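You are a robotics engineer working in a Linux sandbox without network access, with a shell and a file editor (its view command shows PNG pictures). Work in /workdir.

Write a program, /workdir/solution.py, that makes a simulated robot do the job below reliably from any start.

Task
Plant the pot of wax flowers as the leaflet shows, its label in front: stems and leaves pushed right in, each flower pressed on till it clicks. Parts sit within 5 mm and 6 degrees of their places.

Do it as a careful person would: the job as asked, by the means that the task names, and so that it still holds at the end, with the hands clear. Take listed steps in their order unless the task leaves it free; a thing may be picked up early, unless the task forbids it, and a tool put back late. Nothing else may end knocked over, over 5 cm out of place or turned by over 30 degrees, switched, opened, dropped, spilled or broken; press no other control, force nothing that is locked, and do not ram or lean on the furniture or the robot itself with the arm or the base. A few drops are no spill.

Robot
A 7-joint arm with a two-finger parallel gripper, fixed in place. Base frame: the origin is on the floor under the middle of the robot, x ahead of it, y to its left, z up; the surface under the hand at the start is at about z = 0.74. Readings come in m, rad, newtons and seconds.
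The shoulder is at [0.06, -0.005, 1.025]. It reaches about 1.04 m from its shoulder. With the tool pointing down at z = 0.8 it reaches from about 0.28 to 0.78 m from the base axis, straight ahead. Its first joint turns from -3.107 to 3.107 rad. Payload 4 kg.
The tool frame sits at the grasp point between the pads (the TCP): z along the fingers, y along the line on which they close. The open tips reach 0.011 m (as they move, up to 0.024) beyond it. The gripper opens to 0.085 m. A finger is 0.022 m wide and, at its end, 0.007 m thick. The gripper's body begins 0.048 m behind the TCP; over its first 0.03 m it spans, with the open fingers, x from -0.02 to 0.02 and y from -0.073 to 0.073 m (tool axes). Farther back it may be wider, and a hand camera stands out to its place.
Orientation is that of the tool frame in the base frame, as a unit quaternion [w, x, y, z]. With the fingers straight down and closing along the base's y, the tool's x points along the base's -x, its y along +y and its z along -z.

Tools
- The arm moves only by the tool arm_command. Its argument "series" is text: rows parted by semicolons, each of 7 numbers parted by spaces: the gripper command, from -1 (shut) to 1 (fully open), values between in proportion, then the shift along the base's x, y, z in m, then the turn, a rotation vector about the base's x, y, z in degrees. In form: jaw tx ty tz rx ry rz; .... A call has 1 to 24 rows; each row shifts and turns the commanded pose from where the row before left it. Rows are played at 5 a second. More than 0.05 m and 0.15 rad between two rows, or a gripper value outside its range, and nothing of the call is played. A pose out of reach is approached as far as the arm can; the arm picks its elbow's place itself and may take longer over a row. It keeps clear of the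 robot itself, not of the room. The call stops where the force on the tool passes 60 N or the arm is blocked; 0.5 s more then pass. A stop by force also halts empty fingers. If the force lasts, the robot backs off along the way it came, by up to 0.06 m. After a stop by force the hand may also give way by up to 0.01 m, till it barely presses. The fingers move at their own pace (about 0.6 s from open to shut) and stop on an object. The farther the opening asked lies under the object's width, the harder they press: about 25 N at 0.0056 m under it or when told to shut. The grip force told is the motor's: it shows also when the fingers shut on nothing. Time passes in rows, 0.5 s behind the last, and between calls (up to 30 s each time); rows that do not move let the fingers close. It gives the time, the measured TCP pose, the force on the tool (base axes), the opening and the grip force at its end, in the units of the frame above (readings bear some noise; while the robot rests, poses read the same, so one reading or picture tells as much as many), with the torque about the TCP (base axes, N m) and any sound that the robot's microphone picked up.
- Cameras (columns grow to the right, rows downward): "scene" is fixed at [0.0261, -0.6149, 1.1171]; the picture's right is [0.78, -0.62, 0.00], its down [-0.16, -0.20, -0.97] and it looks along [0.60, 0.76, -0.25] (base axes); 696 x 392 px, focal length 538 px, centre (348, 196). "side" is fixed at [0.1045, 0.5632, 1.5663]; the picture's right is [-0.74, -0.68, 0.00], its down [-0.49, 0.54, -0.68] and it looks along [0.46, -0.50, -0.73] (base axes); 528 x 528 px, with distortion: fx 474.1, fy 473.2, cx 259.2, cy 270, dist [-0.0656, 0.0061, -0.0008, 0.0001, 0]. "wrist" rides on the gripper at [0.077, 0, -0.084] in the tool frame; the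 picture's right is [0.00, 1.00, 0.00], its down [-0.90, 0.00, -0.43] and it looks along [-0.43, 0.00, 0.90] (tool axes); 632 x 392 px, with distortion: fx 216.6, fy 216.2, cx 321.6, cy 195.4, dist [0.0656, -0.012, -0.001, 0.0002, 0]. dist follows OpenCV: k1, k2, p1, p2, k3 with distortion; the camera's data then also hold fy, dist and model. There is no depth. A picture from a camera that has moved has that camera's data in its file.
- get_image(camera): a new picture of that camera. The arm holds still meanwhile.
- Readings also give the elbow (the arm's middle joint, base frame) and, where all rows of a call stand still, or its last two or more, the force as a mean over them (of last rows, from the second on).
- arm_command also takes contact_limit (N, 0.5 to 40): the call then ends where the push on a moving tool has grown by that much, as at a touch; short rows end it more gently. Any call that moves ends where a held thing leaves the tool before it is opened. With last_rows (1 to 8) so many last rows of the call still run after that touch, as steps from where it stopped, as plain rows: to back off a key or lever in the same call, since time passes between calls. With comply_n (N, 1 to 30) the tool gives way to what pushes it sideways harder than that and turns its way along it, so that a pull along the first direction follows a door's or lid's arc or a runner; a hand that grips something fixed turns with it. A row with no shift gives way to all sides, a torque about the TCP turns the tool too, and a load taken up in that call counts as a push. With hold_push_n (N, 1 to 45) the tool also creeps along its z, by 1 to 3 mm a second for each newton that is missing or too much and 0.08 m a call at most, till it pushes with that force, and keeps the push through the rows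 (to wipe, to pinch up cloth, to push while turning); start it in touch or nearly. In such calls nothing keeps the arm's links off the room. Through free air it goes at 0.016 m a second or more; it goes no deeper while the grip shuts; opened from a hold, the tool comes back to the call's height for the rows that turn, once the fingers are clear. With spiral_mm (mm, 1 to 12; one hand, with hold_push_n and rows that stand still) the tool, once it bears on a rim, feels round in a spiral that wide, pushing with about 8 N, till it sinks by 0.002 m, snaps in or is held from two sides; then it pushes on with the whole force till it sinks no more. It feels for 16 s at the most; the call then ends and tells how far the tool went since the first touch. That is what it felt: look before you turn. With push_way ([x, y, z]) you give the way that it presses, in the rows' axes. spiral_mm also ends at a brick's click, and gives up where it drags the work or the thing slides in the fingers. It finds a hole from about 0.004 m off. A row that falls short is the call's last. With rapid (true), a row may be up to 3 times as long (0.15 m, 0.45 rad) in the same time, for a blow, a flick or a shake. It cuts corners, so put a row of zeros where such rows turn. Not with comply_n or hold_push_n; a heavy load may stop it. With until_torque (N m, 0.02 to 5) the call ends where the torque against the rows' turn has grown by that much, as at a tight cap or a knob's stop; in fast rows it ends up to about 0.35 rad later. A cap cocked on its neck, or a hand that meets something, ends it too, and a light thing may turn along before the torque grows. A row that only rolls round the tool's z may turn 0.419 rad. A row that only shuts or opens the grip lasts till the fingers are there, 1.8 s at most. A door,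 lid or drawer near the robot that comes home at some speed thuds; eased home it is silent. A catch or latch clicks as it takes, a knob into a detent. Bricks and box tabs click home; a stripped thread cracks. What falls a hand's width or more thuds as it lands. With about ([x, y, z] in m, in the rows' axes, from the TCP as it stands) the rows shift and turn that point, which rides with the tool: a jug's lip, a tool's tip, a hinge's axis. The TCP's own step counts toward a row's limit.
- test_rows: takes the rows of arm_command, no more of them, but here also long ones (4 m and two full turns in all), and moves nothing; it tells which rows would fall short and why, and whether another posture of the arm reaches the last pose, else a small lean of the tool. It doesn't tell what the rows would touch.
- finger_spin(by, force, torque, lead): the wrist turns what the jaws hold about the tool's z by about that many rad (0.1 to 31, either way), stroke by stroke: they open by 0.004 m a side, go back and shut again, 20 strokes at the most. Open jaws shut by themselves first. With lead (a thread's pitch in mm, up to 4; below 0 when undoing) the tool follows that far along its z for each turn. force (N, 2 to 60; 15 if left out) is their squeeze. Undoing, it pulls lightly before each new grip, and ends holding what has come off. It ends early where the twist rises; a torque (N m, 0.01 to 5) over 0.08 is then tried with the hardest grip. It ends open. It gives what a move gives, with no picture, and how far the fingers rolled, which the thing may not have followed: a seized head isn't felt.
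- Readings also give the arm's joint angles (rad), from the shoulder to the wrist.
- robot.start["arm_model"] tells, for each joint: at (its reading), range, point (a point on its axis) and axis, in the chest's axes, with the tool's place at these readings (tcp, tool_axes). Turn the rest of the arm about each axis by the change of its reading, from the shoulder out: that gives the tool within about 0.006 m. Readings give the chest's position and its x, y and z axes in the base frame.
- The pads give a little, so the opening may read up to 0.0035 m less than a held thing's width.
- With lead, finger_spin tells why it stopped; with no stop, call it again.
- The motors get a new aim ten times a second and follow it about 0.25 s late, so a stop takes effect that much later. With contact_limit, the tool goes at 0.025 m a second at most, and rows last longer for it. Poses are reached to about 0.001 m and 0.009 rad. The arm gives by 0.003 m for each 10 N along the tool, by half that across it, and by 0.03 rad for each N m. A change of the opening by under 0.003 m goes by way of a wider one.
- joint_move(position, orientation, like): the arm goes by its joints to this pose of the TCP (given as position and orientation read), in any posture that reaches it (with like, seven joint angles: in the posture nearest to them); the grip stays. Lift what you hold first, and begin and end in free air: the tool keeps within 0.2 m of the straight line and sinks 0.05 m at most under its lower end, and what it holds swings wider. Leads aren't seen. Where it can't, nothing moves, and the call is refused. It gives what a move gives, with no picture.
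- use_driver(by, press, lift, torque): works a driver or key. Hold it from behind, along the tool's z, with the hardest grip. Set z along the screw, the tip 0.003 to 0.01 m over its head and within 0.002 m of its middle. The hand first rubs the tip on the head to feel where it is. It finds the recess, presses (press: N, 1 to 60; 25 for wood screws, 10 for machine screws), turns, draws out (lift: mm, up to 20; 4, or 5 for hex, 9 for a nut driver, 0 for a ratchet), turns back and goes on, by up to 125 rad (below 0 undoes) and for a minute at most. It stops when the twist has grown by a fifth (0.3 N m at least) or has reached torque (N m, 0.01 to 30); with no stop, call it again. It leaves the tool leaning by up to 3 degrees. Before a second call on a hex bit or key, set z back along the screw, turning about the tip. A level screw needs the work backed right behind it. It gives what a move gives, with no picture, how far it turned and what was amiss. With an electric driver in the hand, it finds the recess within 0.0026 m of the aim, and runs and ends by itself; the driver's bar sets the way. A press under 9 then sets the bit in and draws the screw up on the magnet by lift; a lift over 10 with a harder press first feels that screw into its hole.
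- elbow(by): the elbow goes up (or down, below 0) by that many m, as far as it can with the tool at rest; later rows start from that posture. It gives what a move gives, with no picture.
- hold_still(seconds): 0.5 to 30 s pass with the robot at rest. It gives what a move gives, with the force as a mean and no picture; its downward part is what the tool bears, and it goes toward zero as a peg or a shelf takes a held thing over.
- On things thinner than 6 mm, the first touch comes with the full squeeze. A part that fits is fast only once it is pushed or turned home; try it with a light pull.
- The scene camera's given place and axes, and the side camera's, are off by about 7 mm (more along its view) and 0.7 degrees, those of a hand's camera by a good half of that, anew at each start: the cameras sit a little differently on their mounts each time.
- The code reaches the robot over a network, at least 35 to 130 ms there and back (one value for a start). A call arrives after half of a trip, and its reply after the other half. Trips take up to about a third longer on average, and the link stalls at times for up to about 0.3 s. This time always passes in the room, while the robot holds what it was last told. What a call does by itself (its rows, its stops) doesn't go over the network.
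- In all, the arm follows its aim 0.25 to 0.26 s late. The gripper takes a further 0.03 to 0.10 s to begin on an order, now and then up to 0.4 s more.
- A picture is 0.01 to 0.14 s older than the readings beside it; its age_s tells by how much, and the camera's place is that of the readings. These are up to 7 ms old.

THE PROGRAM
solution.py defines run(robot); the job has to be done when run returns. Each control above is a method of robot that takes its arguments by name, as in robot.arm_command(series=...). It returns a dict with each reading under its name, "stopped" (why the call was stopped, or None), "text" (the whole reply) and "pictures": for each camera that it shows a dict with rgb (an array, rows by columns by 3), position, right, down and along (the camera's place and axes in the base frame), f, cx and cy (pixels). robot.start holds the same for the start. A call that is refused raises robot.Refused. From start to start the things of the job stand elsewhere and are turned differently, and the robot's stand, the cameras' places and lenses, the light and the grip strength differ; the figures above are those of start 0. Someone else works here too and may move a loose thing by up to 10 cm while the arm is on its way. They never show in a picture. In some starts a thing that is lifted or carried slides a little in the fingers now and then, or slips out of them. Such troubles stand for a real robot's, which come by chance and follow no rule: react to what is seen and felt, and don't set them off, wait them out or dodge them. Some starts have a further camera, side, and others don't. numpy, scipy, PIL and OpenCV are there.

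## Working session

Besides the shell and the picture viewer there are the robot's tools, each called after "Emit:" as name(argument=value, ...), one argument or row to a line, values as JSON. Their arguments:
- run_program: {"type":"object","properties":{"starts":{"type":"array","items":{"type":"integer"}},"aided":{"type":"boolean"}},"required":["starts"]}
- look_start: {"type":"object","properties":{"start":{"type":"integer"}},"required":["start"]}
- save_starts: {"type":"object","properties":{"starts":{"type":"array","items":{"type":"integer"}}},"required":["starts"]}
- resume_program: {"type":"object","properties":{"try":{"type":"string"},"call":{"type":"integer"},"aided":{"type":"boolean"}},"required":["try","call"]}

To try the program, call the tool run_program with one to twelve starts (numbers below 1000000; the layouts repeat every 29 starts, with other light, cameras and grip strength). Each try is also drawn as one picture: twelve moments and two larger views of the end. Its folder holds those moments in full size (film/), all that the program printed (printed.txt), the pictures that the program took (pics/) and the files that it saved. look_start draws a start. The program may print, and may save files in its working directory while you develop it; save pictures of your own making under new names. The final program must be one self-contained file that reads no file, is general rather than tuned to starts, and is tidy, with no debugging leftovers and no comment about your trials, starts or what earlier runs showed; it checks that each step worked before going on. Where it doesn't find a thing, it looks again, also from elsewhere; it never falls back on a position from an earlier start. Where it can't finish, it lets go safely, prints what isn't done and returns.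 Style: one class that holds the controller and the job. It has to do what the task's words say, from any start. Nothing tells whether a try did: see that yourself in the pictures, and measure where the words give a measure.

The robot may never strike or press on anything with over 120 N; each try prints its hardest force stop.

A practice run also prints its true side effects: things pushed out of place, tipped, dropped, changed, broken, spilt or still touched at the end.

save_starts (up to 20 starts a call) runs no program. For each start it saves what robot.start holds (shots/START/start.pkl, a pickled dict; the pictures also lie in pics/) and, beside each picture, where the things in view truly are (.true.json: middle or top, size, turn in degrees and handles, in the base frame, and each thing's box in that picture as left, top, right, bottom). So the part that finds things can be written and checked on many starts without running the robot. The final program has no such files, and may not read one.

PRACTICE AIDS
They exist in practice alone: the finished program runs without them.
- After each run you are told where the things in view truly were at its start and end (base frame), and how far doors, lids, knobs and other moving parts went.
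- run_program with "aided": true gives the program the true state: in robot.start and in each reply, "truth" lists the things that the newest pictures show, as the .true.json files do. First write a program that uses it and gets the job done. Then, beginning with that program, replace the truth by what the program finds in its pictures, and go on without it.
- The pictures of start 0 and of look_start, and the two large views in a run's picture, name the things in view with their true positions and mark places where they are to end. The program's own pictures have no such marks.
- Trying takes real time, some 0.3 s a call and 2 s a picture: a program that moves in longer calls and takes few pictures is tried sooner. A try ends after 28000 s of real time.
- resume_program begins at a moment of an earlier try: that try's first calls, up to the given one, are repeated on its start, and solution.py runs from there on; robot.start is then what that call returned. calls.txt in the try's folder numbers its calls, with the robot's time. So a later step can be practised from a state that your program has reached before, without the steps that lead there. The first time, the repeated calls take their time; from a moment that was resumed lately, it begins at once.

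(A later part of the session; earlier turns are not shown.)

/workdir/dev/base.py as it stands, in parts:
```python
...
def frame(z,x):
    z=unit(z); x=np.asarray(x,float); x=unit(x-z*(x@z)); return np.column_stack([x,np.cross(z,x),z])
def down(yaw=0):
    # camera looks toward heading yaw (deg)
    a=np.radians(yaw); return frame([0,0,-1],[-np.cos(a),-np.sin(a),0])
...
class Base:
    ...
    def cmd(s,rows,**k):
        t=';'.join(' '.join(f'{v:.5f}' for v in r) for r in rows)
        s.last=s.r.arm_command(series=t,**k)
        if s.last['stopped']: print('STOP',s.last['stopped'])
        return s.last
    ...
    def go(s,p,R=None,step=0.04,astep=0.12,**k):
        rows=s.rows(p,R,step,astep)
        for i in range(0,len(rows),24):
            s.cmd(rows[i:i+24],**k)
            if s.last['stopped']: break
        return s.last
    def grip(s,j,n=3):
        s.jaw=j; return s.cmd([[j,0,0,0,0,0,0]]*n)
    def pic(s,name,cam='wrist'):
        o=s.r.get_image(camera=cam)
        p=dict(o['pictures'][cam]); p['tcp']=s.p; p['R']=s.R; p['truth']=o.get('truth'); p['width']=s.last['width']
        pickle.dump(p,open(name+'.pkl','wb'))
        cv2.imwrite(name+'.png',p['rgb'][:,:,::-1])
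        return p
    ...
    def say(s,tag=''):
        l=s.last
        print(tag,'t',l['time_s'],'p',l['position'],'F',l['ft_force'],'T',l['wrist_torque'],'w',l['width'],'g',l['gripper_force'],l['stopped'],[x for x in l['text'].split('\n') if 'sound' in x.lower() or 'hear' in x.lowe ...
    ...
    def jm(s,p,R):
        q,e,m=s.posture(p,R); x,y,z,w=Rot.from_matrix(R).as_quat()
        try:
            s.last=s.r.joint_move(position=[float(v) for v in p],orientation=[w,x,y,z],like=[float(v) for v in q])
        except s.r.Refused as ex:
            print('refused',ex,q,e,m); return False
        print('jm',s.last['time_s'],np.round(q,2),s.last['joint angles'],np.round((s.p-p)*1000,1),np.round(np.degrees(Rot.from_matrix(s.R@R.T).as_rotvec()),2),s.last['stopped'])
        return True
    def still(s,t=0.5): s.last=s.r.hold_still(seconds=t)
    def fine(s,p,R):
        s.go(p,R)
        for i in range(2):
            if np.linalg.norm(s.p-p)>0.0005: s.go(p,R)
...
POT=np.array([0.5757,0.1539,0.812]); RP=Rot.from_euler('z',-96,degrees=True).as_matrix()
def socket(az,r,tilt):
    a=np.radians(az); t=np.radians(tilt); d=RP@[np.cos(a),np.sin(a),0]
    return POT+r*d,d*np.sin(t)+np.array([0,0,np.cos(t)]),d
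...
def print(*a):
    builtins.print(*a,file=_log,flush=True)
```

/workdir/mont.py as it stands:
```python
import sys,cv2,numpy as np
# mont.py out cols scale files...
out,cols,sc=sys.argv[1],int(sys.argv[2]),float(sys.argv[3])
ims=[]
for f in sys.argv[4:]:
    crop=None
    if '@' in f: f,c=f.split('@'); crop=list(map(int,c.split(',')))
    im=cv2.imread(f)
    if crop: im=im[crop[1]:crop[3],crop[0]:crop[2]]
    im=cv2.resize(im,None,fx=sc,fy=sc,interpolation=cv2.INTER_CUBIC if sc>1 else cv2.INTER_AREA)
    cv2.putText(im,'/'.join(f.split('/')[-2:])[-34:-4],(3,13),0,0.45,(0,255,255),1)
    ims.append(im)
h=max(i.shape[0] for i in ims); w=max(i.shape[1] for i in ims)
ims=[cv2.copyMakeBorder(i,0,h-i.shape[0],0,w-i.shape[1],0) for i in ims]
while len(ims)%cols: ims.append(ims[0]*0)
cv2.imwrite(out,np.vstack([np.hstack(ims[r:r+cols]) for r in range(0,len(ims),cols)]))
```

```bash
cd /workdir; cat > dev/e7.py <<'E'
def lean(h,t):
    # camera heading h, tool tips tilt toward the heading by t deg
    return down(h)@Rot.from_euler('y',-t,degrees=True).as_matrix()
def run(robot):
    s=Base(robot)
    R=lean(60,18); st=np.array([0.686,0.422,0.902-0.013]); s.jaw=-0.3
    g=st-R@[0,0,0.012]
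    s.jm(g+[0,0,.05],R); s.fine(g,R); s.grip(-1,1); s.say('grip'); s.pic('a2'); off=s.R.T@(st-s.p)
    s.go(g+[0,0,.04],R,step=0.01); s.say('lift'); s.go(g+[-0.05,-0.03,.08],R); s.still(); s.pic('a3')
    R=lean(50,18); g=POT+[0,0,0.156-0.013]-R@off
    s.go(g+[0,0,0.03],R); s.fine(g+[0,0,0.005],R); s.pic('a4'); s.go(g-[0,0,0.036],R,step=0.005,contact_limit=6); s.say('in'); print((s.p-g)*1000)
    s.grip(-0.3,1); s.go(s.p+[0,0,0.05]); s.go(s.p+[-0.1,0.1,0.0])
    c=np.array([0.505,0.278,0.74]); a=np.radians(29); u=np.array([np.cos(a),np.sin(a),0]); tip=c+u*0.059
    R=lean(209,-45); corner=tip-u*0.056; g=corner-R@[-0.011,0,0.024]; s.jaw=-0.5
    s.jm(g+[0,0,0.2],R); s.fine(g+[0,0,0.015],R); s.pic('l0'); s.go(g-[0,0,0.004],R,step=0.003,contact_limit=3); s.say('touch'); print((s.p-g)*1000)
    s.grip(-1,1); s.say('grip'); s.pic('l1'); tipt=s.R.T@(tip+[0,0,0.0033]-s.p); ut=s.R.T@u
    s.go(s.p+[0,0,0.15]); s.say('up'); s.pic('l2')
    hole=np.array([0.6255,0.402,0.772]); R=lean(10,45); print(R@ut); g=hole-R@tipt
    s.jm(g+[-0.05,0,0.1],R); s.go(g+[0,0,0.03],R); s.fine(g+[0,0,0.004],R); s.pic('l3'); s.pic('l3s','side')
    for i in range(8):
        s.cmd([[s.jaw,0,0,-0.003,0,0,0]]+[[s.jaw,0,0,0,0,0,0]]*2); print(np.round((s.p-g)*1000,1),s.last['ft_force'],s.last['wrist_torque'])
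        if s.last['ft_force'][2]>5: break
    s.pic('l4'); s.grip(-0.4,1); s.say('open'); s.pic('l5'); s.go(s.p-R[:,2]*0.05); s.go(s.p+[0,0,0.08]); s.pic('l6')
    R=lean(100,0); bl=np.array([0.6255,0.402,0.746+0.093]); g=bl-R@[0,0,0.012]; s.jaw=-0.2
    s.jm(g+[0,0,0.08],R); s.fine(g+[0,0,0.05],R); s.pic('l7'); s.fine(g,R); s.pic('l8'); s.grip(-1,1); s.say('grip'); s.pic('l9'); off=s.R.T@(bl-s.p)
    s.go(g+[0,0,0.04],R,step=0.01); s.say('lift'); s.go(g+[-0.05,-0.05,0.15],R); s.pic('m0')
    m,a,d=socket(180,0.042,25); R=frame(-a,d); g=m+a*0.093-R@off
    s.jm(g+a*0.05,R); s.fine(g+a*0.005,R); s.pic('m1'); s.go(g-a*0.036,R,step=0.005,contact_limit=6); s.say('in'); print(R.T@(s.p-g)*1000); s.pic('m2')
    s.grip(-0.4,1); s.go(s.p+a*0.06); s.pic('m3'); s.pic('m3s','side'); print(s.r.get_image(camera='wrist').get('truth'))
E
cat dev/kin.py dev/base.py dev/e7.py > solution.py
```

```text
(no output)
```

Emit:
run_program(
  starts=[0],
  aided=true,
)

```text
start 0: the program ran to its end; ended at 96 s after 71 calls; force stops 0; side effects: none; picture: runs/011_start0/film.png
truly, at the start (base frame, m): clay flower pot middle [0.576, 0.153, 0.777], turned -96.0 degrees; short stem middle [0.621, 0.352, 0.789], turned -95.0 degrees; short stem middle [0.617, 0.303, 0.789], turned -95.0 degrees; medium stem middle [0.679, 0.372, 0.806], turned -95.0 degrees; medium stem middle [0.675, 0.322, 0.806], turned -95.0 degrees; long stem middle [0.686, 0.422, 0.824], turned -95.0 degrees; leaf pick middle [0.654, -0.102, 0.745], turned 61.0 degrees; leaf pick middle [0.505, 0.278, 0.745], turned -61.0 degrees; pink peony head middle [0.689, -0.192, 0.755], turned -148.0 degrees; blue blossom head middle [0.462, -0.034, 0.752], turned -27.0 degrees; orange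 succulent head middle [0.608, -0.008, 0.755], turned -24.0 degrees; white daisy head middle [0.584, -0.197, 0.75], turned 113.0 degrees; red rose head middle [0.452, 0.059, 0.759], turned -106.0 degrees; dried moss pack middle [0.86, -0.33, 0.785], turned -95.0 degrees
truly, at the end (base frame, m): clay flower pot middle [0.576, 0.153, 0.777], turned -96.0 degrees; short stem middle [0.621, 0.352, 0.789], turned -95.0 degrees; short stem middle [0.617, 0.303, 0.789], turned -95.0 degrees; medium stem middle [0.679, 0.372, 0.806], turned -95.0 degrees; medium stem middle [0.675, 0.322, 0.806], turned -95.0 degrees; long stem middle [0.576, 0.153, 0.86], turned -105.0 degrees; leaf pick middle [0.654, -0.102, 0.745], turned 61.0 degrees; leaf pick middle [0.77, 0.439, 0.745], turned -8.0 degrees; pink peony head middle [0.689, -0.192, 0.755], turned -148.0 degrees; blue blossom head middle [0.462, -0.034, 0.752], turned -27.0 degrees; orange succulent head middle [0.608, -0.008, 0.755], turned -24.0 degrees; white daisy head middle [0.584, -0.197, 0.75], turned 113.0 degrees; red rose head middle [0.452, 0.059, 0.759], turned -106.0 degrees; stem holder middle [0.649, 0.35, 0.756], turned -95.0 degrees; flower pot leaflet middle [0.869, 0.11, 0.873], turned -90.0 degrees; florist wire pack middle [0.86, 0.55, 0.785], turned -85.0 degrees
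```

```bash
cd /workdir; cut -c1-900 runs/011*/log.txt | grep -v STOP | sed 's/stopped in row.*//'; r=runs/011_start0; python3 mont.py pics/a.png 5 1.8 $r/{a3,l0,l2,l3,l4,l6,l8,l9,m1,m3}.png@210,30,430,370
```

```text
jm 2.7 [ 0.52  1.   -0.02  0.6  -0.15  1.27 -2.6 ] [0.531, 1.0, 0.007, 0.595, -0.161, 1.279, -2.599] [-0.3  1.1 -0.6] [-0.29  0.04 -0.14] None
grip t 6.9 p [0.6842, 0.4192, 0.9007] F [-0.1, 0.1, 0.3] T [0.01, 0.01, -0.03] w 0.0128 g 24.7 None []
lift t 8.4 p [0.6847, 0.4186, 0.9406] F [0.4, -0.1, 0.7] T [-0.01, -0.04, -0.02] w 0.0128 g 24.7 None []
in t 18.3 p [0.5715, 0.1511, 0.9365] F [1.6, -0.3, 0.8] T [-0.04, -0.12, 0.0] w 0.0128 g 24.9 
[ -1.93605109  -0.33000632 -30.19374476]
jm 29.9 [ 0.78  0.26  0.23  2.23  0.   -0.12 -0.08] [0.777, 0.257, 0.227, 2.231, 0.065, -0.127, -0.143] [ 0.3  0.  -0. ] [0.36 0.02 0.11] None
touch t 35.5 p [0.4994, 0.2741, 0.7647] F [0.0, -1.9, 0.5] T [0.02, 0.02, -0.01] w 0.0208 g 0.1 
[-0.18401529 -0.89787065 -0.04873734]
grip t 36.5 p [0.4994, 0.2742, 0.7647] F [0.7, 0.2, -0.3] T [0.0, 0.02, -0.03] w 0.006 g 23.1 None []
up t 38.0 p [0.5019, 0.274, 0.9167] F [0.2, -0.1, 0.2] T [-0.02, -0.01, -0.01] w 0.006 g 23.2 None []
[ 5.33700688e-03 -6.93619395e-05 -9.99985756e-01]
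jm 47.4 [ 0.81  0.59 -0.15  1.76  1.36  0.59  1.29] [0.81, 0.59, -0.15, 1.758, 1.353, 0.59, 1.293] [ 0.1 -0.   0.2] [ 0.12  0.17 -0.13] None
[-0.1  0.1  0.2] [-0.1, -0.4, -0.1] [-0.02, -0.02, 0.0]
[-0.2 -0.  -0.1] [-0.2, 0.3, 3.9] [-0.01, -0.05, 0.02]
[ 0.7 -0.1 -0.1] [-0.9, -0.5, 7.5] [0.03, -0.09, 0.01]
open t 56.5 p [0.6045, 0.3985, 0.8374] F [-0.5, 0.2, -0.6] T [0.01, 0.0, 0.02] w 0.0259 g 0.1 None []
jm 69.4 [ 0.62  1.14  0.01  0.31 -0.01  1.7  -2.01] [0.613, 1.143, -0.012, 0.298, 0.01, 1.702, -2.012] [0.5 0.  0. ] [0.07 0.09 0.14] None
grip t 76.4 p [0.6258, 0.4021, 0.8514] F [0.4, -0.5, 0.6] T [0.01, 0.01, -0.02] w 0.0 g 20.2 None []
lift t 77.9 p [0.6257, 0.4021, 0.8895] F [-0.1, -0.3, -0.9] T [0.02, 0.01, -0.02] w 0.0 g 20.4 None []
jm 88.6 [0.64 1.   0.05 0.64 0.29 1.79 0.88] [0.627, 0.993, 0.005, 0.644, 0.326, 1.791, 0.869] [-0.1 -0.2  0.3] [ 0.04 -0.08  0.03] None
in t 93.8 p [0.5828, 0.2269, 0.8735] F [0.4, 0.1, 0.2] T [0.0, -0.01, 0.0] w 0.0 g 20.1 None []
[ 2.46342588 -0.29148175 36.41708412]
[{'name': 'clay flower pot', 'centre': [0.576, 0.153, 0.777], 'size': [0.12, 0.117, 0.075], 'yaw': -96.0, 'tilt': 0, 'foot_top_z': [0.74, 0.815]}, {'name': 'short stem', 'centre': [0.621, 0.352, 0.789], 'size': [0.013, 0.013, 0.086], 'yaw': -95.0, 'tilt': 0, 'foot_top_z': [0.746, 0.832]}, {'name': 'short stem', 'centre': [0.617, 0.303, 0.789], 'size': [0.013, 0.013, 0.086], 'yaw': -95.0, 'tilt': 0, 'foot_top_z': [0.746, 0.832]}, {'name': 'medium stem', 'centre': [0.679, 0.372, 0.806], 'size': [0.013, 0.013, 0.121], 'yaw': -95.0, 'tilt': 0, 'foot_top_z': [0.746, 0.867]}, {'name': 'medium stem', 'centre': [0.675, 0.322, 0.806], 'size': [0.013, 0.013, 0.121], 'yaw': -95.0, 'tilt': 0, 'foot_top_z': [0.746, 0.867]}, {'name': 'long stem', 'centre': [0.576, 0.153, 0.86], 'size':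 [0.013, 0.013, 0.156], 'yaw': -105.0, 'tilt': 0, 'foot_top_z': [0.782, 0.938]}, {'name': 'leaf pick', 'centre': [0.65
```

View /workdir/pics/a.png

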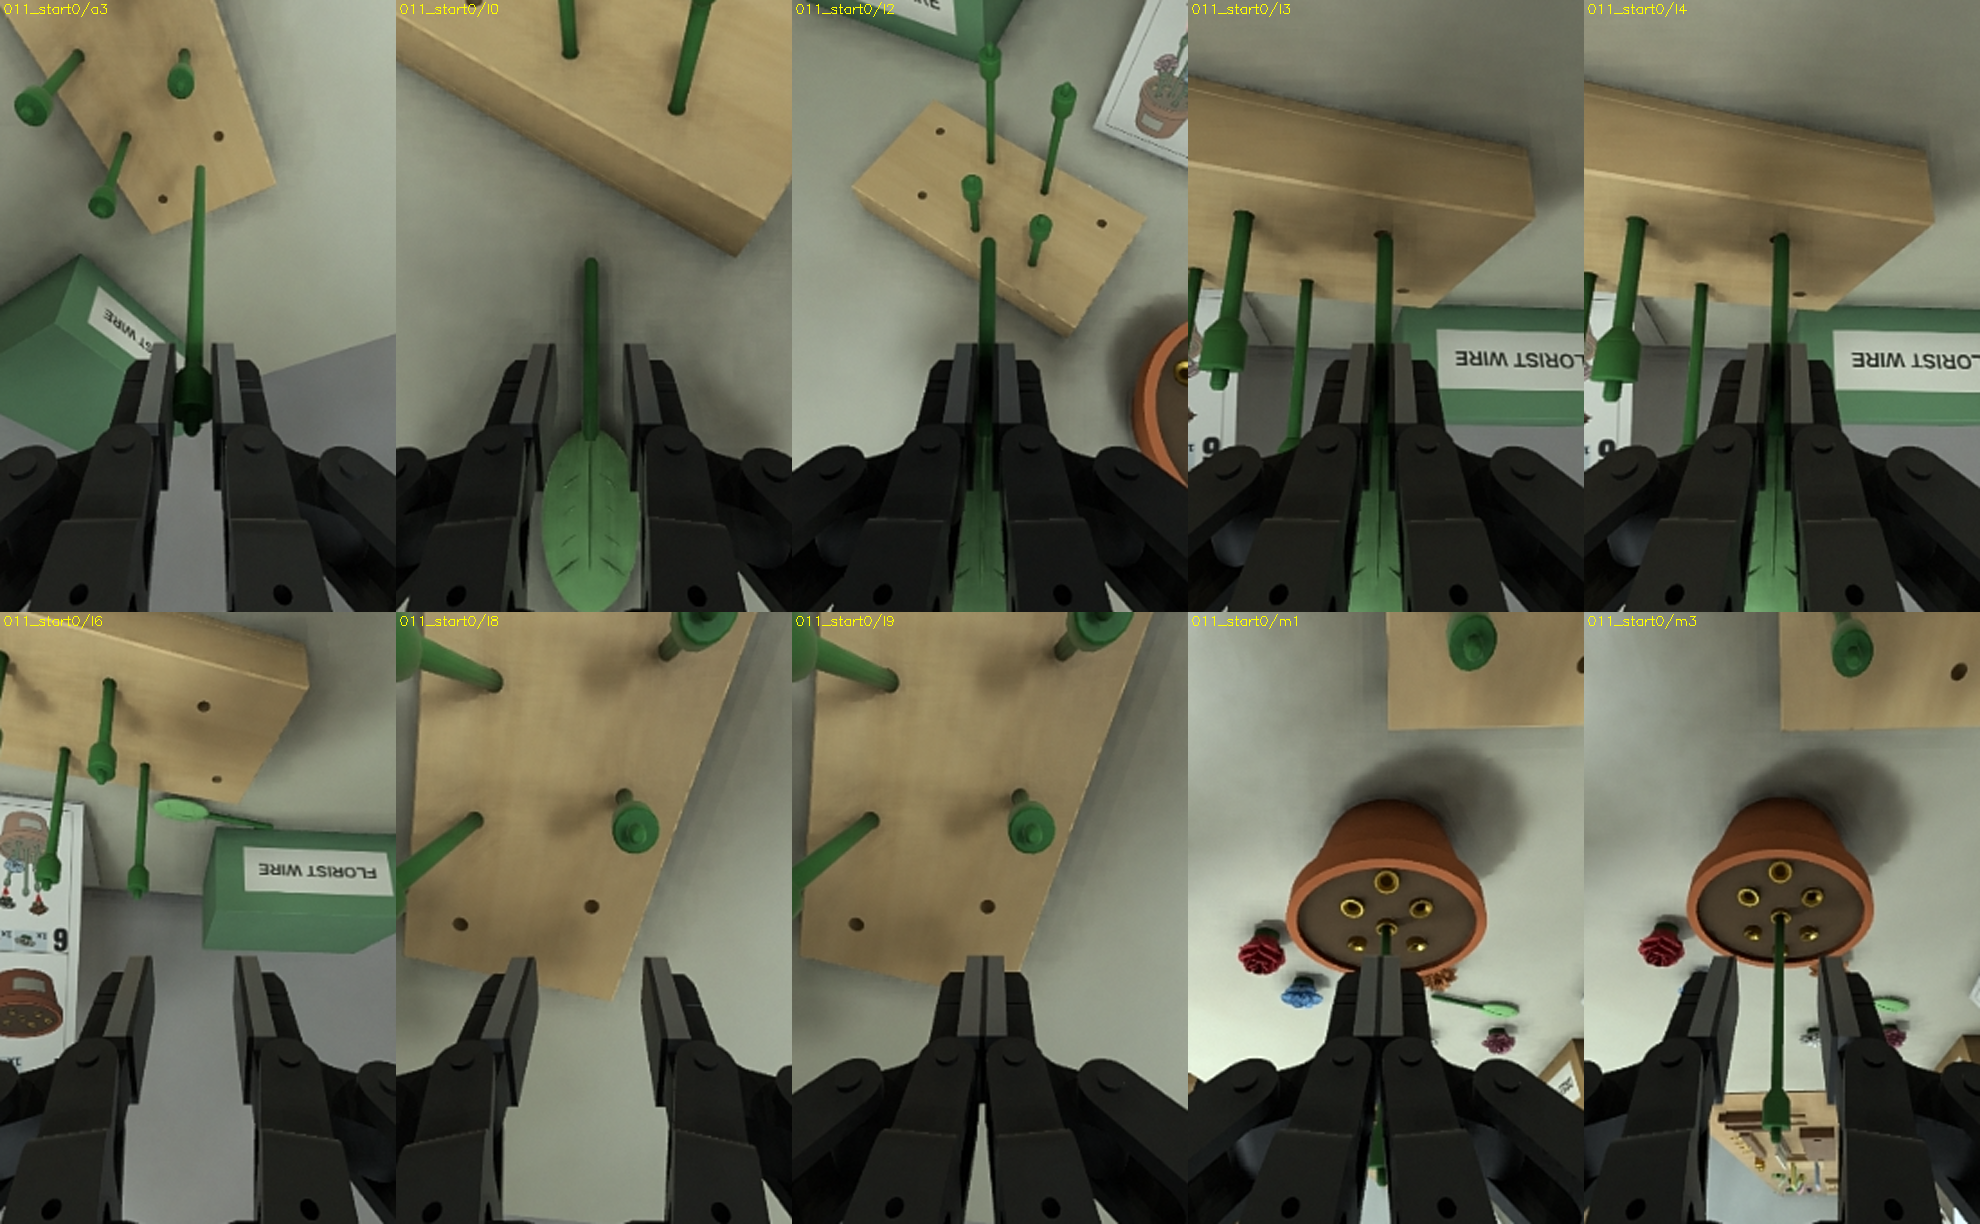

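```bash
cd /workdir; sed -n 28,46p runs/011_start0/calls.txt | tr '\n' ';'; python3 - <<'E'
import pickle,numpy as np
for n in ('l2','l3','l4'):
    d=pickle.load(open(f'runs/011_start0/{n}.pkl','rb')); print(n,d['tcp'],[t for t in d['truth'] if 'leaf pick' in t['name'] or 'holder' in t['name']])
E
```

```text
28 38.0 s arm_command;29 38.1 s get_image;30 47.4 s joint_move;31 48.6 s arm_command;32 49.5 s arm_command;33 50.2 s arm_command;34 51.1 s arm_command;35 51.2 s get_image;36 51.3 s get_image;37 52.5 s arm_command;38 53.7 s arm_command;39 54.9 s arm_command;40 55.0 s get_image;41 56.5 s arm_command;42 56.6 s get_image;43 57.6 s arm_command;44 58.8 s arm_command;45 58.9 s get_image;46 69.4 s joint_move;l2 [0.5019 0.274  0.9167] [{'name': 'leaf pick', 'centre': [0.654, -0.102, 0.745], 'size': [0.032, 0.01, 0.118], 'yaw': 61.0, 'tilt': 90, 'foot_top_z': [0.74, 0.75]}, {'name': 'leaf pick', 'centre': [0.508, 0.277, 0.897], 'size': [0.032, 0.01, 0.118], 'yaw': -62.0, 'tilt': 90, 'foot_top_z': [0.892, 0.902]}, {'name': 'stem holder', 'centre': [0.649, 0.35, 0.756], 'size': [0.2, 0.105, 0.032], 'yaw': -95.0, 'tilt': 0, 'foot_top_z': [0.74, 0.772]}]
l3 [0.6035 0.3986 0.8409] [{'name': 'leaf pick', 'centre': [0.654, -0.102, 0.745], 'size': [0.032, 0.01, 0.118], 'yaw': 61.0, 'tilt': 90, 'foot_top_z': [0.74, 0.75]}, {'name': 'leaf pick', 'centre': [0.623, 0.402, 0.834], 'size': [0.032, 0.01, 0.118], 'yaw': 98.0, 'tilt': 2, 'foot_top_z': [0.775, 0.894]}, {'name': 'stem holder', 'centre': [0.649, 0.35, 0.756], 'size': [0.2, 0.105, 0.032], 'yaw': -95.0, 'tilt': 0, 'foot_top_z': [0.74, 0.772]}]
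l4 [0.6047 0.3988 0.8375] [{'name': 'leaf pick', 'centre': [0.654, -0.102, 0.745], 'size': [0.032, 0.01, 0.118], 'yaw': 61.0, 'tilt': 90, 'foot_top_z': [0.74, 0.75]}, {'name': 'leaf pick', 'centre': [0.625, 0.402, 0.831], 'size': [0.032, 0.01, 0.118], 'yaw': 98.0, 'tilt': 3, 'foot_top_z': [0.771, 0.89]}, {'name': 'stem holder', 'centre': [0.649, 0.35, 0.756], 'size': [0.2, 0.105, 0.032], 'yaw': -95.0, 'tilt': 0, 'foot_top_z': [0.74, 0.772]}]
```

```bash
cd /workdir; ls; ls dev runs; cat dev/kin.py dev/base.py
```

```text
dev
mont.py
pics
runs
shots
solution.py
start0
tr.py
dev:
ba0.py
base.py
e1.py
e2.py
e3.py
e4.py
e5.py
e6.py
e7.py
kin.py

runs:
003_start6
004_start0
005_start0
006_start0
007_start0
008_start0
009_start0
009_start29
010_start0
011_start0
class Kin:
    def __init__(s,start):
        m=start['arm_model']; s.at=np.array(m['at']); s.lo,s.hi=np.array(m['range']).T
        c=np.array(start['chest position'])
        s.pt=np.array(m['point'])+c; s.ax=np.array(m['axis']); s.ax/=np.linalg.norm(s.ax,axis=1)[:,None]
        s.tcp=np.array(m['tcp'])+c; s.R0=np.array(m['tool_axes']).T
        s.K=[np.array([[0,-a[2],a[1]],[a[2],0,-a[0]],[-a[1],a[0],0]]) for a in s.ax]; s.K2=[k@k for k in s.K]
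    def fk(s,q):
        R=np.eye(3); t=np.zeros(3); P=np.empty((7,3)); A=np.empty((7,3))
        d=np.asarray(q)-s.at; sn=np.sin(d); cs=1-np.cos(d)
        for i in range(7):
            P[i]=R@s.pt[i]+t; A[i]=R@s.ax[i]
            R=R@(np.eye(3)+sn[i]*s.K[i]+cs[i]*s.K2[i]); t=P[i]-R@s.pt[i]
        return R@s.tcp+t,R@s.R0,P,A
    def ik(s,p,R,q,it=40):
        q=np.array(q,float)
        for _ in range(it):
            t,Rq,P,A=s.fk(q)
            e=np.r_[p-t,0.3*cv2.Rodrigues(R@Rq.T)[0].ravel()]
            if e@e<1e-8: break
            J=np.vstack([np.cross(A,t-P).T,0.3*A.T])
            W=np.array([1,1,0.3,1,1,1,1.])
            dq=W*(J.T@np.linalg.solve((J*W)@J.T+1e-4*np.eye(6),e))
            q+=dq*min(1,0.5/np.abs(dq).max())
        return q,np.linalg.norm(e)
import numpy as np, cv2, pickle
from scipy.spatial.transform import Rotation as Rot
def unit(v):
    v=np.asarray(v,float); return v/np.linalg.norm(v)
def frame(z,x):
    z=unit(z); x=np.asarray(x,float); x=unit(x-z*(x@z)); return np.column_stack([x,np.cross(z,x),z])
def down(yaw=0):
    # camera looks toward heading yaw (deg)
    a=np.radians(yaw); return frame([0,0,-1],[-np.cos(a),-np.sin(a),0])
CAM=np.array([0.077,0,-0.084]); ALONG=unit([-0.431,0,0.902])
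class Base:
    def __init__(s,robot):
        s.r=robot; s.last=robot.start; s.jaw=1.0; s.log=[]
    @property
    def p(s): return np.array(s.last['position'],float)
    @property
    def R(s):
        w,x,y,z=s.last['orientation']; return Rot.from_quat([x,y,z,w]).as_matrix()
    def cmd(s,rows,**k):
        t=';'.join(' '.join(f'{v:.5f}' for v in r) for r in rows)
        s.last=s.r.arm_command(series=t,**k)
        if s.last['stopped']: print('STOP',s.last['stopped'])
        return s.last
    def rows(s,p,R=None,step=0.04,astep=0.12):
        d=np.asarray(p)-s.p
        rv=np.zeros(3) if R is None else Rot.from_matrix(R@s.R.T).as_rotvec()
        n=int(max(1,np.ceil(np.linalg.norm(d)/step),np.ceil(np.linalg.norm(rv)/astep)))
        return [[s.jaw,*(d/n),*np.degrees(rv/n)]]*n
    def go(s,p,R=None,step=0.04,astep=0.12,**k):
        rows=s.rows(p,R,step,astep)
        for i in range(0,len(rows),24):
            s.cmd(rows[i:i+24],**k)
            if s.last['stopped']: break
        return s.last
    def grip(s,j,n=3):
        s.jaw=j; return s.cmd([[j,0,0,0,0,0,0]]*n)
    def pic(s,name,cam='wrist'):
        o=s.r.get_image(camera=cam)
        p=dict(o['pictures'][cam]); p['tcp']=s.p; p['R']=s.R; p['truth']=o.get('truth'); p['width']=s.last['width']
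        pickle.dump(p,open(name+'.pkl','wb'))
        cv2.imwrite(name+'.png',p['rgb'][:,:,::-1])
        return p
    def view(s,target,dist,yaw,pitch):
        # camera looks at target, heading yaw, pitch below horizontal (deg)
        a=np.radians(yaw); R=down(yaw)
        ax=np.array([-np.sin(a),np.cos(a),0])
        R=Rot.from_rotvec(ax*np.radians(pitch-64.46)).as_matrix()@R
        c=np.asarray(target)-R@ALONG*dist
        return c-R@CAM,R
    def say(s,tag=''):
        l=s.last
        print(tag,'t',l['time_s'],'p',l['position'],'F',l['ft_force'],'T',l['wrist_torque'],'w',l['width'],'g',l['gripper_force'],l['stopped'],[x for x in l['text'].split('\n') if 'sound' in x.lower() or 'hear' in x.lower()])
    def posture(s,p,R):
        k=s.k=getattr(s,'k',None) or Kin(s.r.start)
        best=None
        az=np.arctan2(p[1],p[0]-0.06); h=np.arctan2(-R[1,0],-R[0,0])
        for q3 in (0,0.6,-0.6):
            q7=(h-az)%(2*np.pi)-np.pi
            q,e=k.ik(p,R,[az+q3*0.6,0.6,q3,1.3,0,1.3,q7])
            q=(q+np.pi)%(2*np.pi)-np.pi
            m=np.minimum(q-k.lo,k.hi-q).min()
            c=e*1000+max(0,0.3-m)*10+abs(q[2])
            if best is None or c<best[0]: best=c,q,e,m
        return best[1:]
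    def jm(s,p,R):
        q,e,m=s.posture(p,R); x,y,z,w=Rot.from_matrix(R).as_quat()
        try:
            s.last=s.r.joint_move(position=[float(v) for v in p],orientation=[w,x,y,z],like=[float(v) for v in q])
        except s.r.Refused as ex:
            print('refused',ex,q,e,m); return False
        print('jm',s.last['time_s'],np.round(q,2),s.last['joint angles'],np.round((s.p-p)*1000,1),np.round(np.degrees(Rot.from_matrix(s.R@R.T).as_rotvec()),2),s.last['stopped'])
        return True
    def still(s,t=0.5): s.last=s.r.hold_still(seconds=t)
    def fine(s,p,R):
        s.go(p,R)
        for i in range(2):
            if np.linalg.norm(s.p-p)>0.0005: s.go(p,R)
    def snd(s): return [l for l in s.last['text'].split('\n') if l.split(':')[0] not in ('time_s','position','orientation','ft_force','wrist_torque','width','gripper_force','joint angles','elbow','chest position','chest axes') and not l.startswith('joints allow')]
POT=np.array([0.5757,0.1539,0.812]); RP=Rot.from_euler('z',-96,degrees=True).as_matrix()
def socket(az,r,tilt):
    a=np.radians(az); t=np.radians(tilt); d=RP@[np.cos(a),np.sin(a),0]
    return POT+r*d,d*np.sin(t)+np.array([0,0,np.cos(t)]),d
import builtins
_log=open('log.txt','w')
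def print(*a):
    builtins.print(*a,file=_log,flush=True)
```

```bash
cd /workdir; cat dev/e7.py; cat dev/ba0.py; cat tr.py mont.py; cat runs/011_start0/calls.txt | tail -25
```

```text
def lean(h,t):
    # camera heading h, tool tips tilt toward the heading by t deg
    return down(h)@Rot.from_euler('y',-t,degrees=True).as_matrix()
def run(robot):
    s=Base(robot)
    R=lean(60,18); st=np.array([0.686,0.422,0.902-0.013]); s.jaw=-0.3
    g=st-R@[0,0,0.012]
    s.jm(g+[0,0,.05],R); s.fine(g,R); s.grip(-1,1); s.say('grip'); s.pic('a2'); off=s.R.T@(st-s.p)
    s.go(g+[0,0,.04],R,step=0.01); s.say('lift'); s.go(g+[-0.05,-0.03,.08],R); s.still(); s.pic('a3')
    R=lean(50,18); g=POT+[0,0,0.156-0.013]-R@off
    s.go(g+[0,0,0.03],R); s.fine(g+[0,0,0.005],R); s.pic('a4'); s.go(g-[0,0,0.036],R,step=0.005,contact_limit=6); s.say('in'); print((s.p-g)*1000)
    s.grip(-0.3,1); s.go(s.p+[0,0,0.05]); s.go(s.p+[-0.1,0.1,0.0])
    c=np.array([0.505,0.278,0.74]); a=np.radians(29); u=np.array([np.cos(a),np.sin(a),0]); tip=c+u*0.059
    R=lean(209,-45); corner=tip-u*0.056; g=corner-R@[-0.011,0,0.024]; s.jaw=-0.5
    s.jm(g+[0,0,0.2],R); s.fine(g+[0,0,0.015],R); s.pic('l0'); s.go(g-[0,0,0.004],R,step=0.003,contact_limit=3); s.say('touch'); print((s.p-g)*1000)
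    s.grip(-1,1); s.say('grip'); s.pic('l1'); tipt=s.R.T@(tip+[0,0,0.0033]-s.p); ut=s.R.T@u
    s.go(s.p+[0,0,0.15]); s.say('up'); s.pic('l2')
    hole=np.array([0.6255,0.402,0.772]); R=lean(10,45); print(R@ut); g=hole-R@tipt
    s.jm(g+[-0.05,0,0.1],R); s.go(g+[0,0,0.03],R); s.fine(g+[0,0,0.004],R); s.pic('l3'); s.pic('l3s','side')
    for i in range(8):
        s.cmd([[s.jaw,0,0,-0.003,0,0,0]]+[[s.jaw,0,0,0,0,0,0]]*2); print(np.round((s.p-g)*1000,1),s.last['ft_force'],s.last['wrist_torque'])
        if s.last['ft_force'][2]>5: break
    s.pic('l4'); s.grip(-0.4,1); s.say('open'); s.pic('l5'); s.go(s.p-R[:,2]*0.05); s.go(s.p+[0,0,0.08]); s.pic('l6')
    R=lean(100,0); bl=np.array([0.6255,0.402,0.746+0.093]); g=bl-R@[0,0,0.012]; s.jaw=-0.2
    s.jm(g+[0,0,0.08],R); s.fine(g+[0,0,0.05],R); s.pic('l7'); s.fine(g,R); s.pic('l8'); s.grip(-1,1); s.say('grip'); s.pic('l9'); off=s.R.T@(bl-s.p)
    s.go(g+[0,0,0.04],R,step=0.01); s.say('lift'); s.go(g+[-0.05,-0.05,0.15],R); s.pic('m0')
    m,a,d=socket(180,0.042,25); R=frame(-a,d); g=m+a*0.093-R@off
    s.jm(g+a*0.05,R); s.fine(g+a*0.005,R); s.pic('m1'); s.go(g-a*0.036,R,step=0.005,contact_limit=6); s.say('in'); print(R.T@(s.p-g)*1000); s.pic('m2')
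    s.grip(-0.4,1); s.go(s.p+a*0.06); s.pic('m3'); s.pic('m3s','side'); print(s.r.get_image(camera='wrist').get('truth'))
import numpy as np,cv2,pickle,sys
from scipy.optimize import least_squares
from scipy.spatial.transform import Rotation as Rot
from scipy.ndimage import map_coordinates
np.set_printoptions(precision=4,suppress=True,linewidth=150)
V=[pickle.load(open(f'runs/006_start0/pot{i}.pkl','rb')) for i in range(8)]+[pickle.load(open(f'runs/005_start0/pot{i}.pkl','rb')) for i in (0,1,6,7,8)]
for v in V:
    Rc=np.array([v['right'],v['down'],v['along']]).T; u,_,w=np.linalg.svd(Rc); v['Rc']=u@w
    im=v['rgb'].astype(np.float32); v['y']=np.log(8+im[...,0]+im[...,1]); v['o']=im[...,0]-im[...,2]; v['o2']=im[...,0]-0.5*(im[...,1]+im[...,2])
def proj(v,P,c,d=np.zeros(3)):
    Rc=v['Rc']@Rot.from_rotvec(c[3:6]).as_matrix(); t=v['position']+v['Rc']@c[:3]+d
    X=(P-t)@Rc; x=X[:,0]/X[:,2]; y=X[:,1]/X[:,2]; k1,k2,p1,p2,k3=v['dist']; r=x*x+y*y; g=1+k1*r+k2*r*r
    xd=x*g+2*p1*x*y+p2*(r+2*x*x); yd=y*g+p1*(r+2*y*y)+2*p2*x*y
    return np.c_[v['f']*(1+c[6])*xd+v['cx'],v['fy']*(1+c[6])*yd+v['cy']]
def circle(c,n,r,N):
    n=n/np.linalg.norm(n); a=np.cross(n,[0.3,1,0.01]); a/=np.linalg.norm(a); b=np.cross(n,a); t=np.arange(N)*2*np.pi/N
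    return c+r*(np.cos(t)[:,None]*a+np.sin(t)[:,None]*b)
# pot frame: x to the right seen from the front, y to the back
S0=np.array([[0,0,0,0,0],[-.019,.019,0,-.15,.15],[.019,.019,0,.15,.15],[-.021,-.021,0,-.25,-.25],[.021,-.021,0,.25,-.25],[-.042,0,0,-.5,0],[.042,0,0,.5,0]],float)
x0=np.r_[np.zeros(7),0.576,0.153,0.815,0.0535,0.06,0.0063,S0.ravel(),np.zeros(3*len(V))]
Rp=Rot.from_euler('z',-96,degrees=True).as_matrix()
def model(x):
    c=x[7:10]; S=x[13:48].reshape(7,5)
    L=[(circle(c,np.array([0,0,1.]),x[10],72),'o2',1,c),(circle(c,np.array([0,0,1.]),x[11],72),'o2',-1,c)]
    for s in S:
        m=c+Rp@s[:3]; L.append((circle(m,Rp@[s[3],s[4],1],x[12],24),'y',-1,m))
    return L
x=x0.copy()
for it,rng in enumerate([6,5,4,3,2,2,1.5,1.5]):
    obs=[]
    for vi,v in enumerate(V):
        d=x[48+3*vi:51+3*vi]
        for li,(P,ch,sg,m) in enumerate(model(x)):
            u=proj(v,P,x,d); t=np.roll(u,-1,0)-np.roll(u,1,0); n=np.c_[t[:,1],-t[:,0]]; n/=np.linalg.norm(n,axis=1)[:,None]
            n*=np.sign(((u-u.mean(0))*n).sum(1))[:,None]
            if li>=2 and it<2: continue
            o=np.arange(-rng,rng+.01,.25); Q=u[:,None]+o[None,:,None]*n[:,None]
            f=lambda Q:map_coordinates(v[ch],[Q[...,1],Q[...,0]],order=1,mode='nearest')
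            g=sg*(f(Q+.6*n[:,None])-f(Q-.6*n[:,None])); k=g.argmax(1); ok=(k>0)&(k<len(o)-1)&(g.max(1)>(0.12 if ch=='y' else 8))
            w=(P-m); cam=v['position']-P
            if li==1: ok&=(w*cam).sum(1)<0.1*0.06*0.15   # far side only
            if li==0: ok&=(w*cam).sum(1)>-0.1*0.06*0.15
            ok&=~((u[:,1]>230)&(abs(u[:,0]-320)>72))
            obs.append((vi,li,ok,Q[np.arange(len(u)),k][ok],n[ok]))
    def res(x):
        L=model(x); r=[]
        for vi,li,ok,q,n in obs: r.append(((proj(V[vi],L[li][0][ok],x,x[48+3*vi:51+3*vi])-q)*n).sum(1))
        return np.concatenate(r+[x[:3]/.004,x[3:6]/.007,[x[6]/.01],x[48:]/.0003,(x[13:48]-x0[13:48])/np.tile([.01,.01,.01,.5,.5],7),(x[9:13]-x0[9:13])/.005])
    s=least_squares(res,x,loss='soft_l1',f_scale=.4,x_scale='jac',max_nfev=6); x=s.x
    print(it,np.median(abs(s.fun)),x[:13])
S=x[13:48].reshape(7,5); print(np.c_[S[:,:3]*1000,np.hypot(S[:,0],S[:,1])*1000,np.degrees(np.arctan2(S[:,1],S[:,0])),np.degrees(np.arctan(np.hypot(S[:,3],S[:,4]))),np.degrees(np.arctan2(S[:,4],S[:,3]))].round(1)); print((x[48:].reshape(-1,3)*1000).round(1).T)
ims=[]
for vi in (0,2,3,5):
    v=V[vi]; im=cv2.resize(v['rgb'][80:310,200:440,::-1],None,fx=4,fy=4,interpolation=cv2.INTER_CUBIC)
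    for P,*_ in model(x):
        for u in proj(v,P,x,x[48+3*vi:51+3*vi]): cv2.circle(im,tuple(np.round((u-[200,80]+.5)*4-.5).astype(int)),1,(255,255,0),-1)
    ims.append(im)
cv2.imwrite('pics/a.png',np.hstack(ims[1:3]))
import json,glob,pickle,sys
import numpy as np
def truth(i):
    T={}
    for f in sorted(glob.glob(f'shots/{i}/pics/*.true.json')):
        for t in json.load(open(f))['things']:
            T[(t['name'],tuple(t['centre']))]=t
    return list(T.values())
if __name__=='__main__':
  for i in range(30):
    d=pickle.load(open(f'shots/{i}/start.pkl','rb'))
    T=truth(i)
    print(i,list(d['pictures']),d['position'],np.round(d['orientation'],2),d['chest position'],'sh',d['arm_model']['point'][1])
    print('   ',' '.join(f"{t['name'].split()[0][:4]}({t['centre'][0]:.2f},{t['centre'][1]:.2f},{t['yaw']:.0f})" for t in sorted(T,key=lambda t:t['name']) if 'medium' not in t['name'] and 'short' not in t['name']), [t['foot_top_z'] for t in T if 'pot' in t['name']],len(T))
import sys,cv2,numpy as np
# mont.py out cols scale files...
out,cols,sc=sys.argv[1],int(sys.argv[2]),float(sys.argv[3])
ims=[]
for f in sys.argv[4:]:
    crop=None
    if '@' in f: f,c=f.split('@'); crop=list(map(int,c.split(',')))
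    im=cv2.imread(f)
    if crop: im=im[crop[1]:crop[3],crop[0]:crop[2]]
    im=cv2.resize(im,None,fx=sc,fy=sc,interpolation=cv2.INTER_CUBIC if sc>1 else cv2.INTER_AREA)
    cv2.putText(im,'/'.join(f.split('/')[-2:])[-34:-4],(3,13),0,0.45,(0,255,255),1)
    ims.append(im)
h=max(i.shape[0] for i in ims); w=max(i.shape[1] for i in ims)
ims=[cv2.copyMakeBorder(i,0,h-i.shape[0],0,w-i.shape[1],0) for i in ims]
while len(ims)%cols: ims.append(ims[0]*0)
cv2.imwrite(out,np.vstack([np.hstack(ims[r:r+cols]) for r in range(0,len(ims),cols)]))
47 70.7 s arm_command
48 71.5 s arm_command
49 72.3 s arm_command
50 72.4 s get_image
51 73.4 s arm_command
52 74.2 s arm_command
53 75.0 s arm_command
54 75.2 s get_image
55 76.4 s arm_command
56 76.5 s get_image
57 77.9 s arm_command
58 79.5 s arm_command
59 79.5 s get_image
60 88.6 s joint_move
61 89.6 s arm_command
62 90.4 s arm_command
63 91.2 s arm_command
64 91.3 s get_image
65 93.8 s arm_command
66 93.9 s get_image
67 94.9 s arm_command
68 95.9 s arm_command
69 96.0 s get_image
70 96.1 s get_image
71 96.2 s get_image
```

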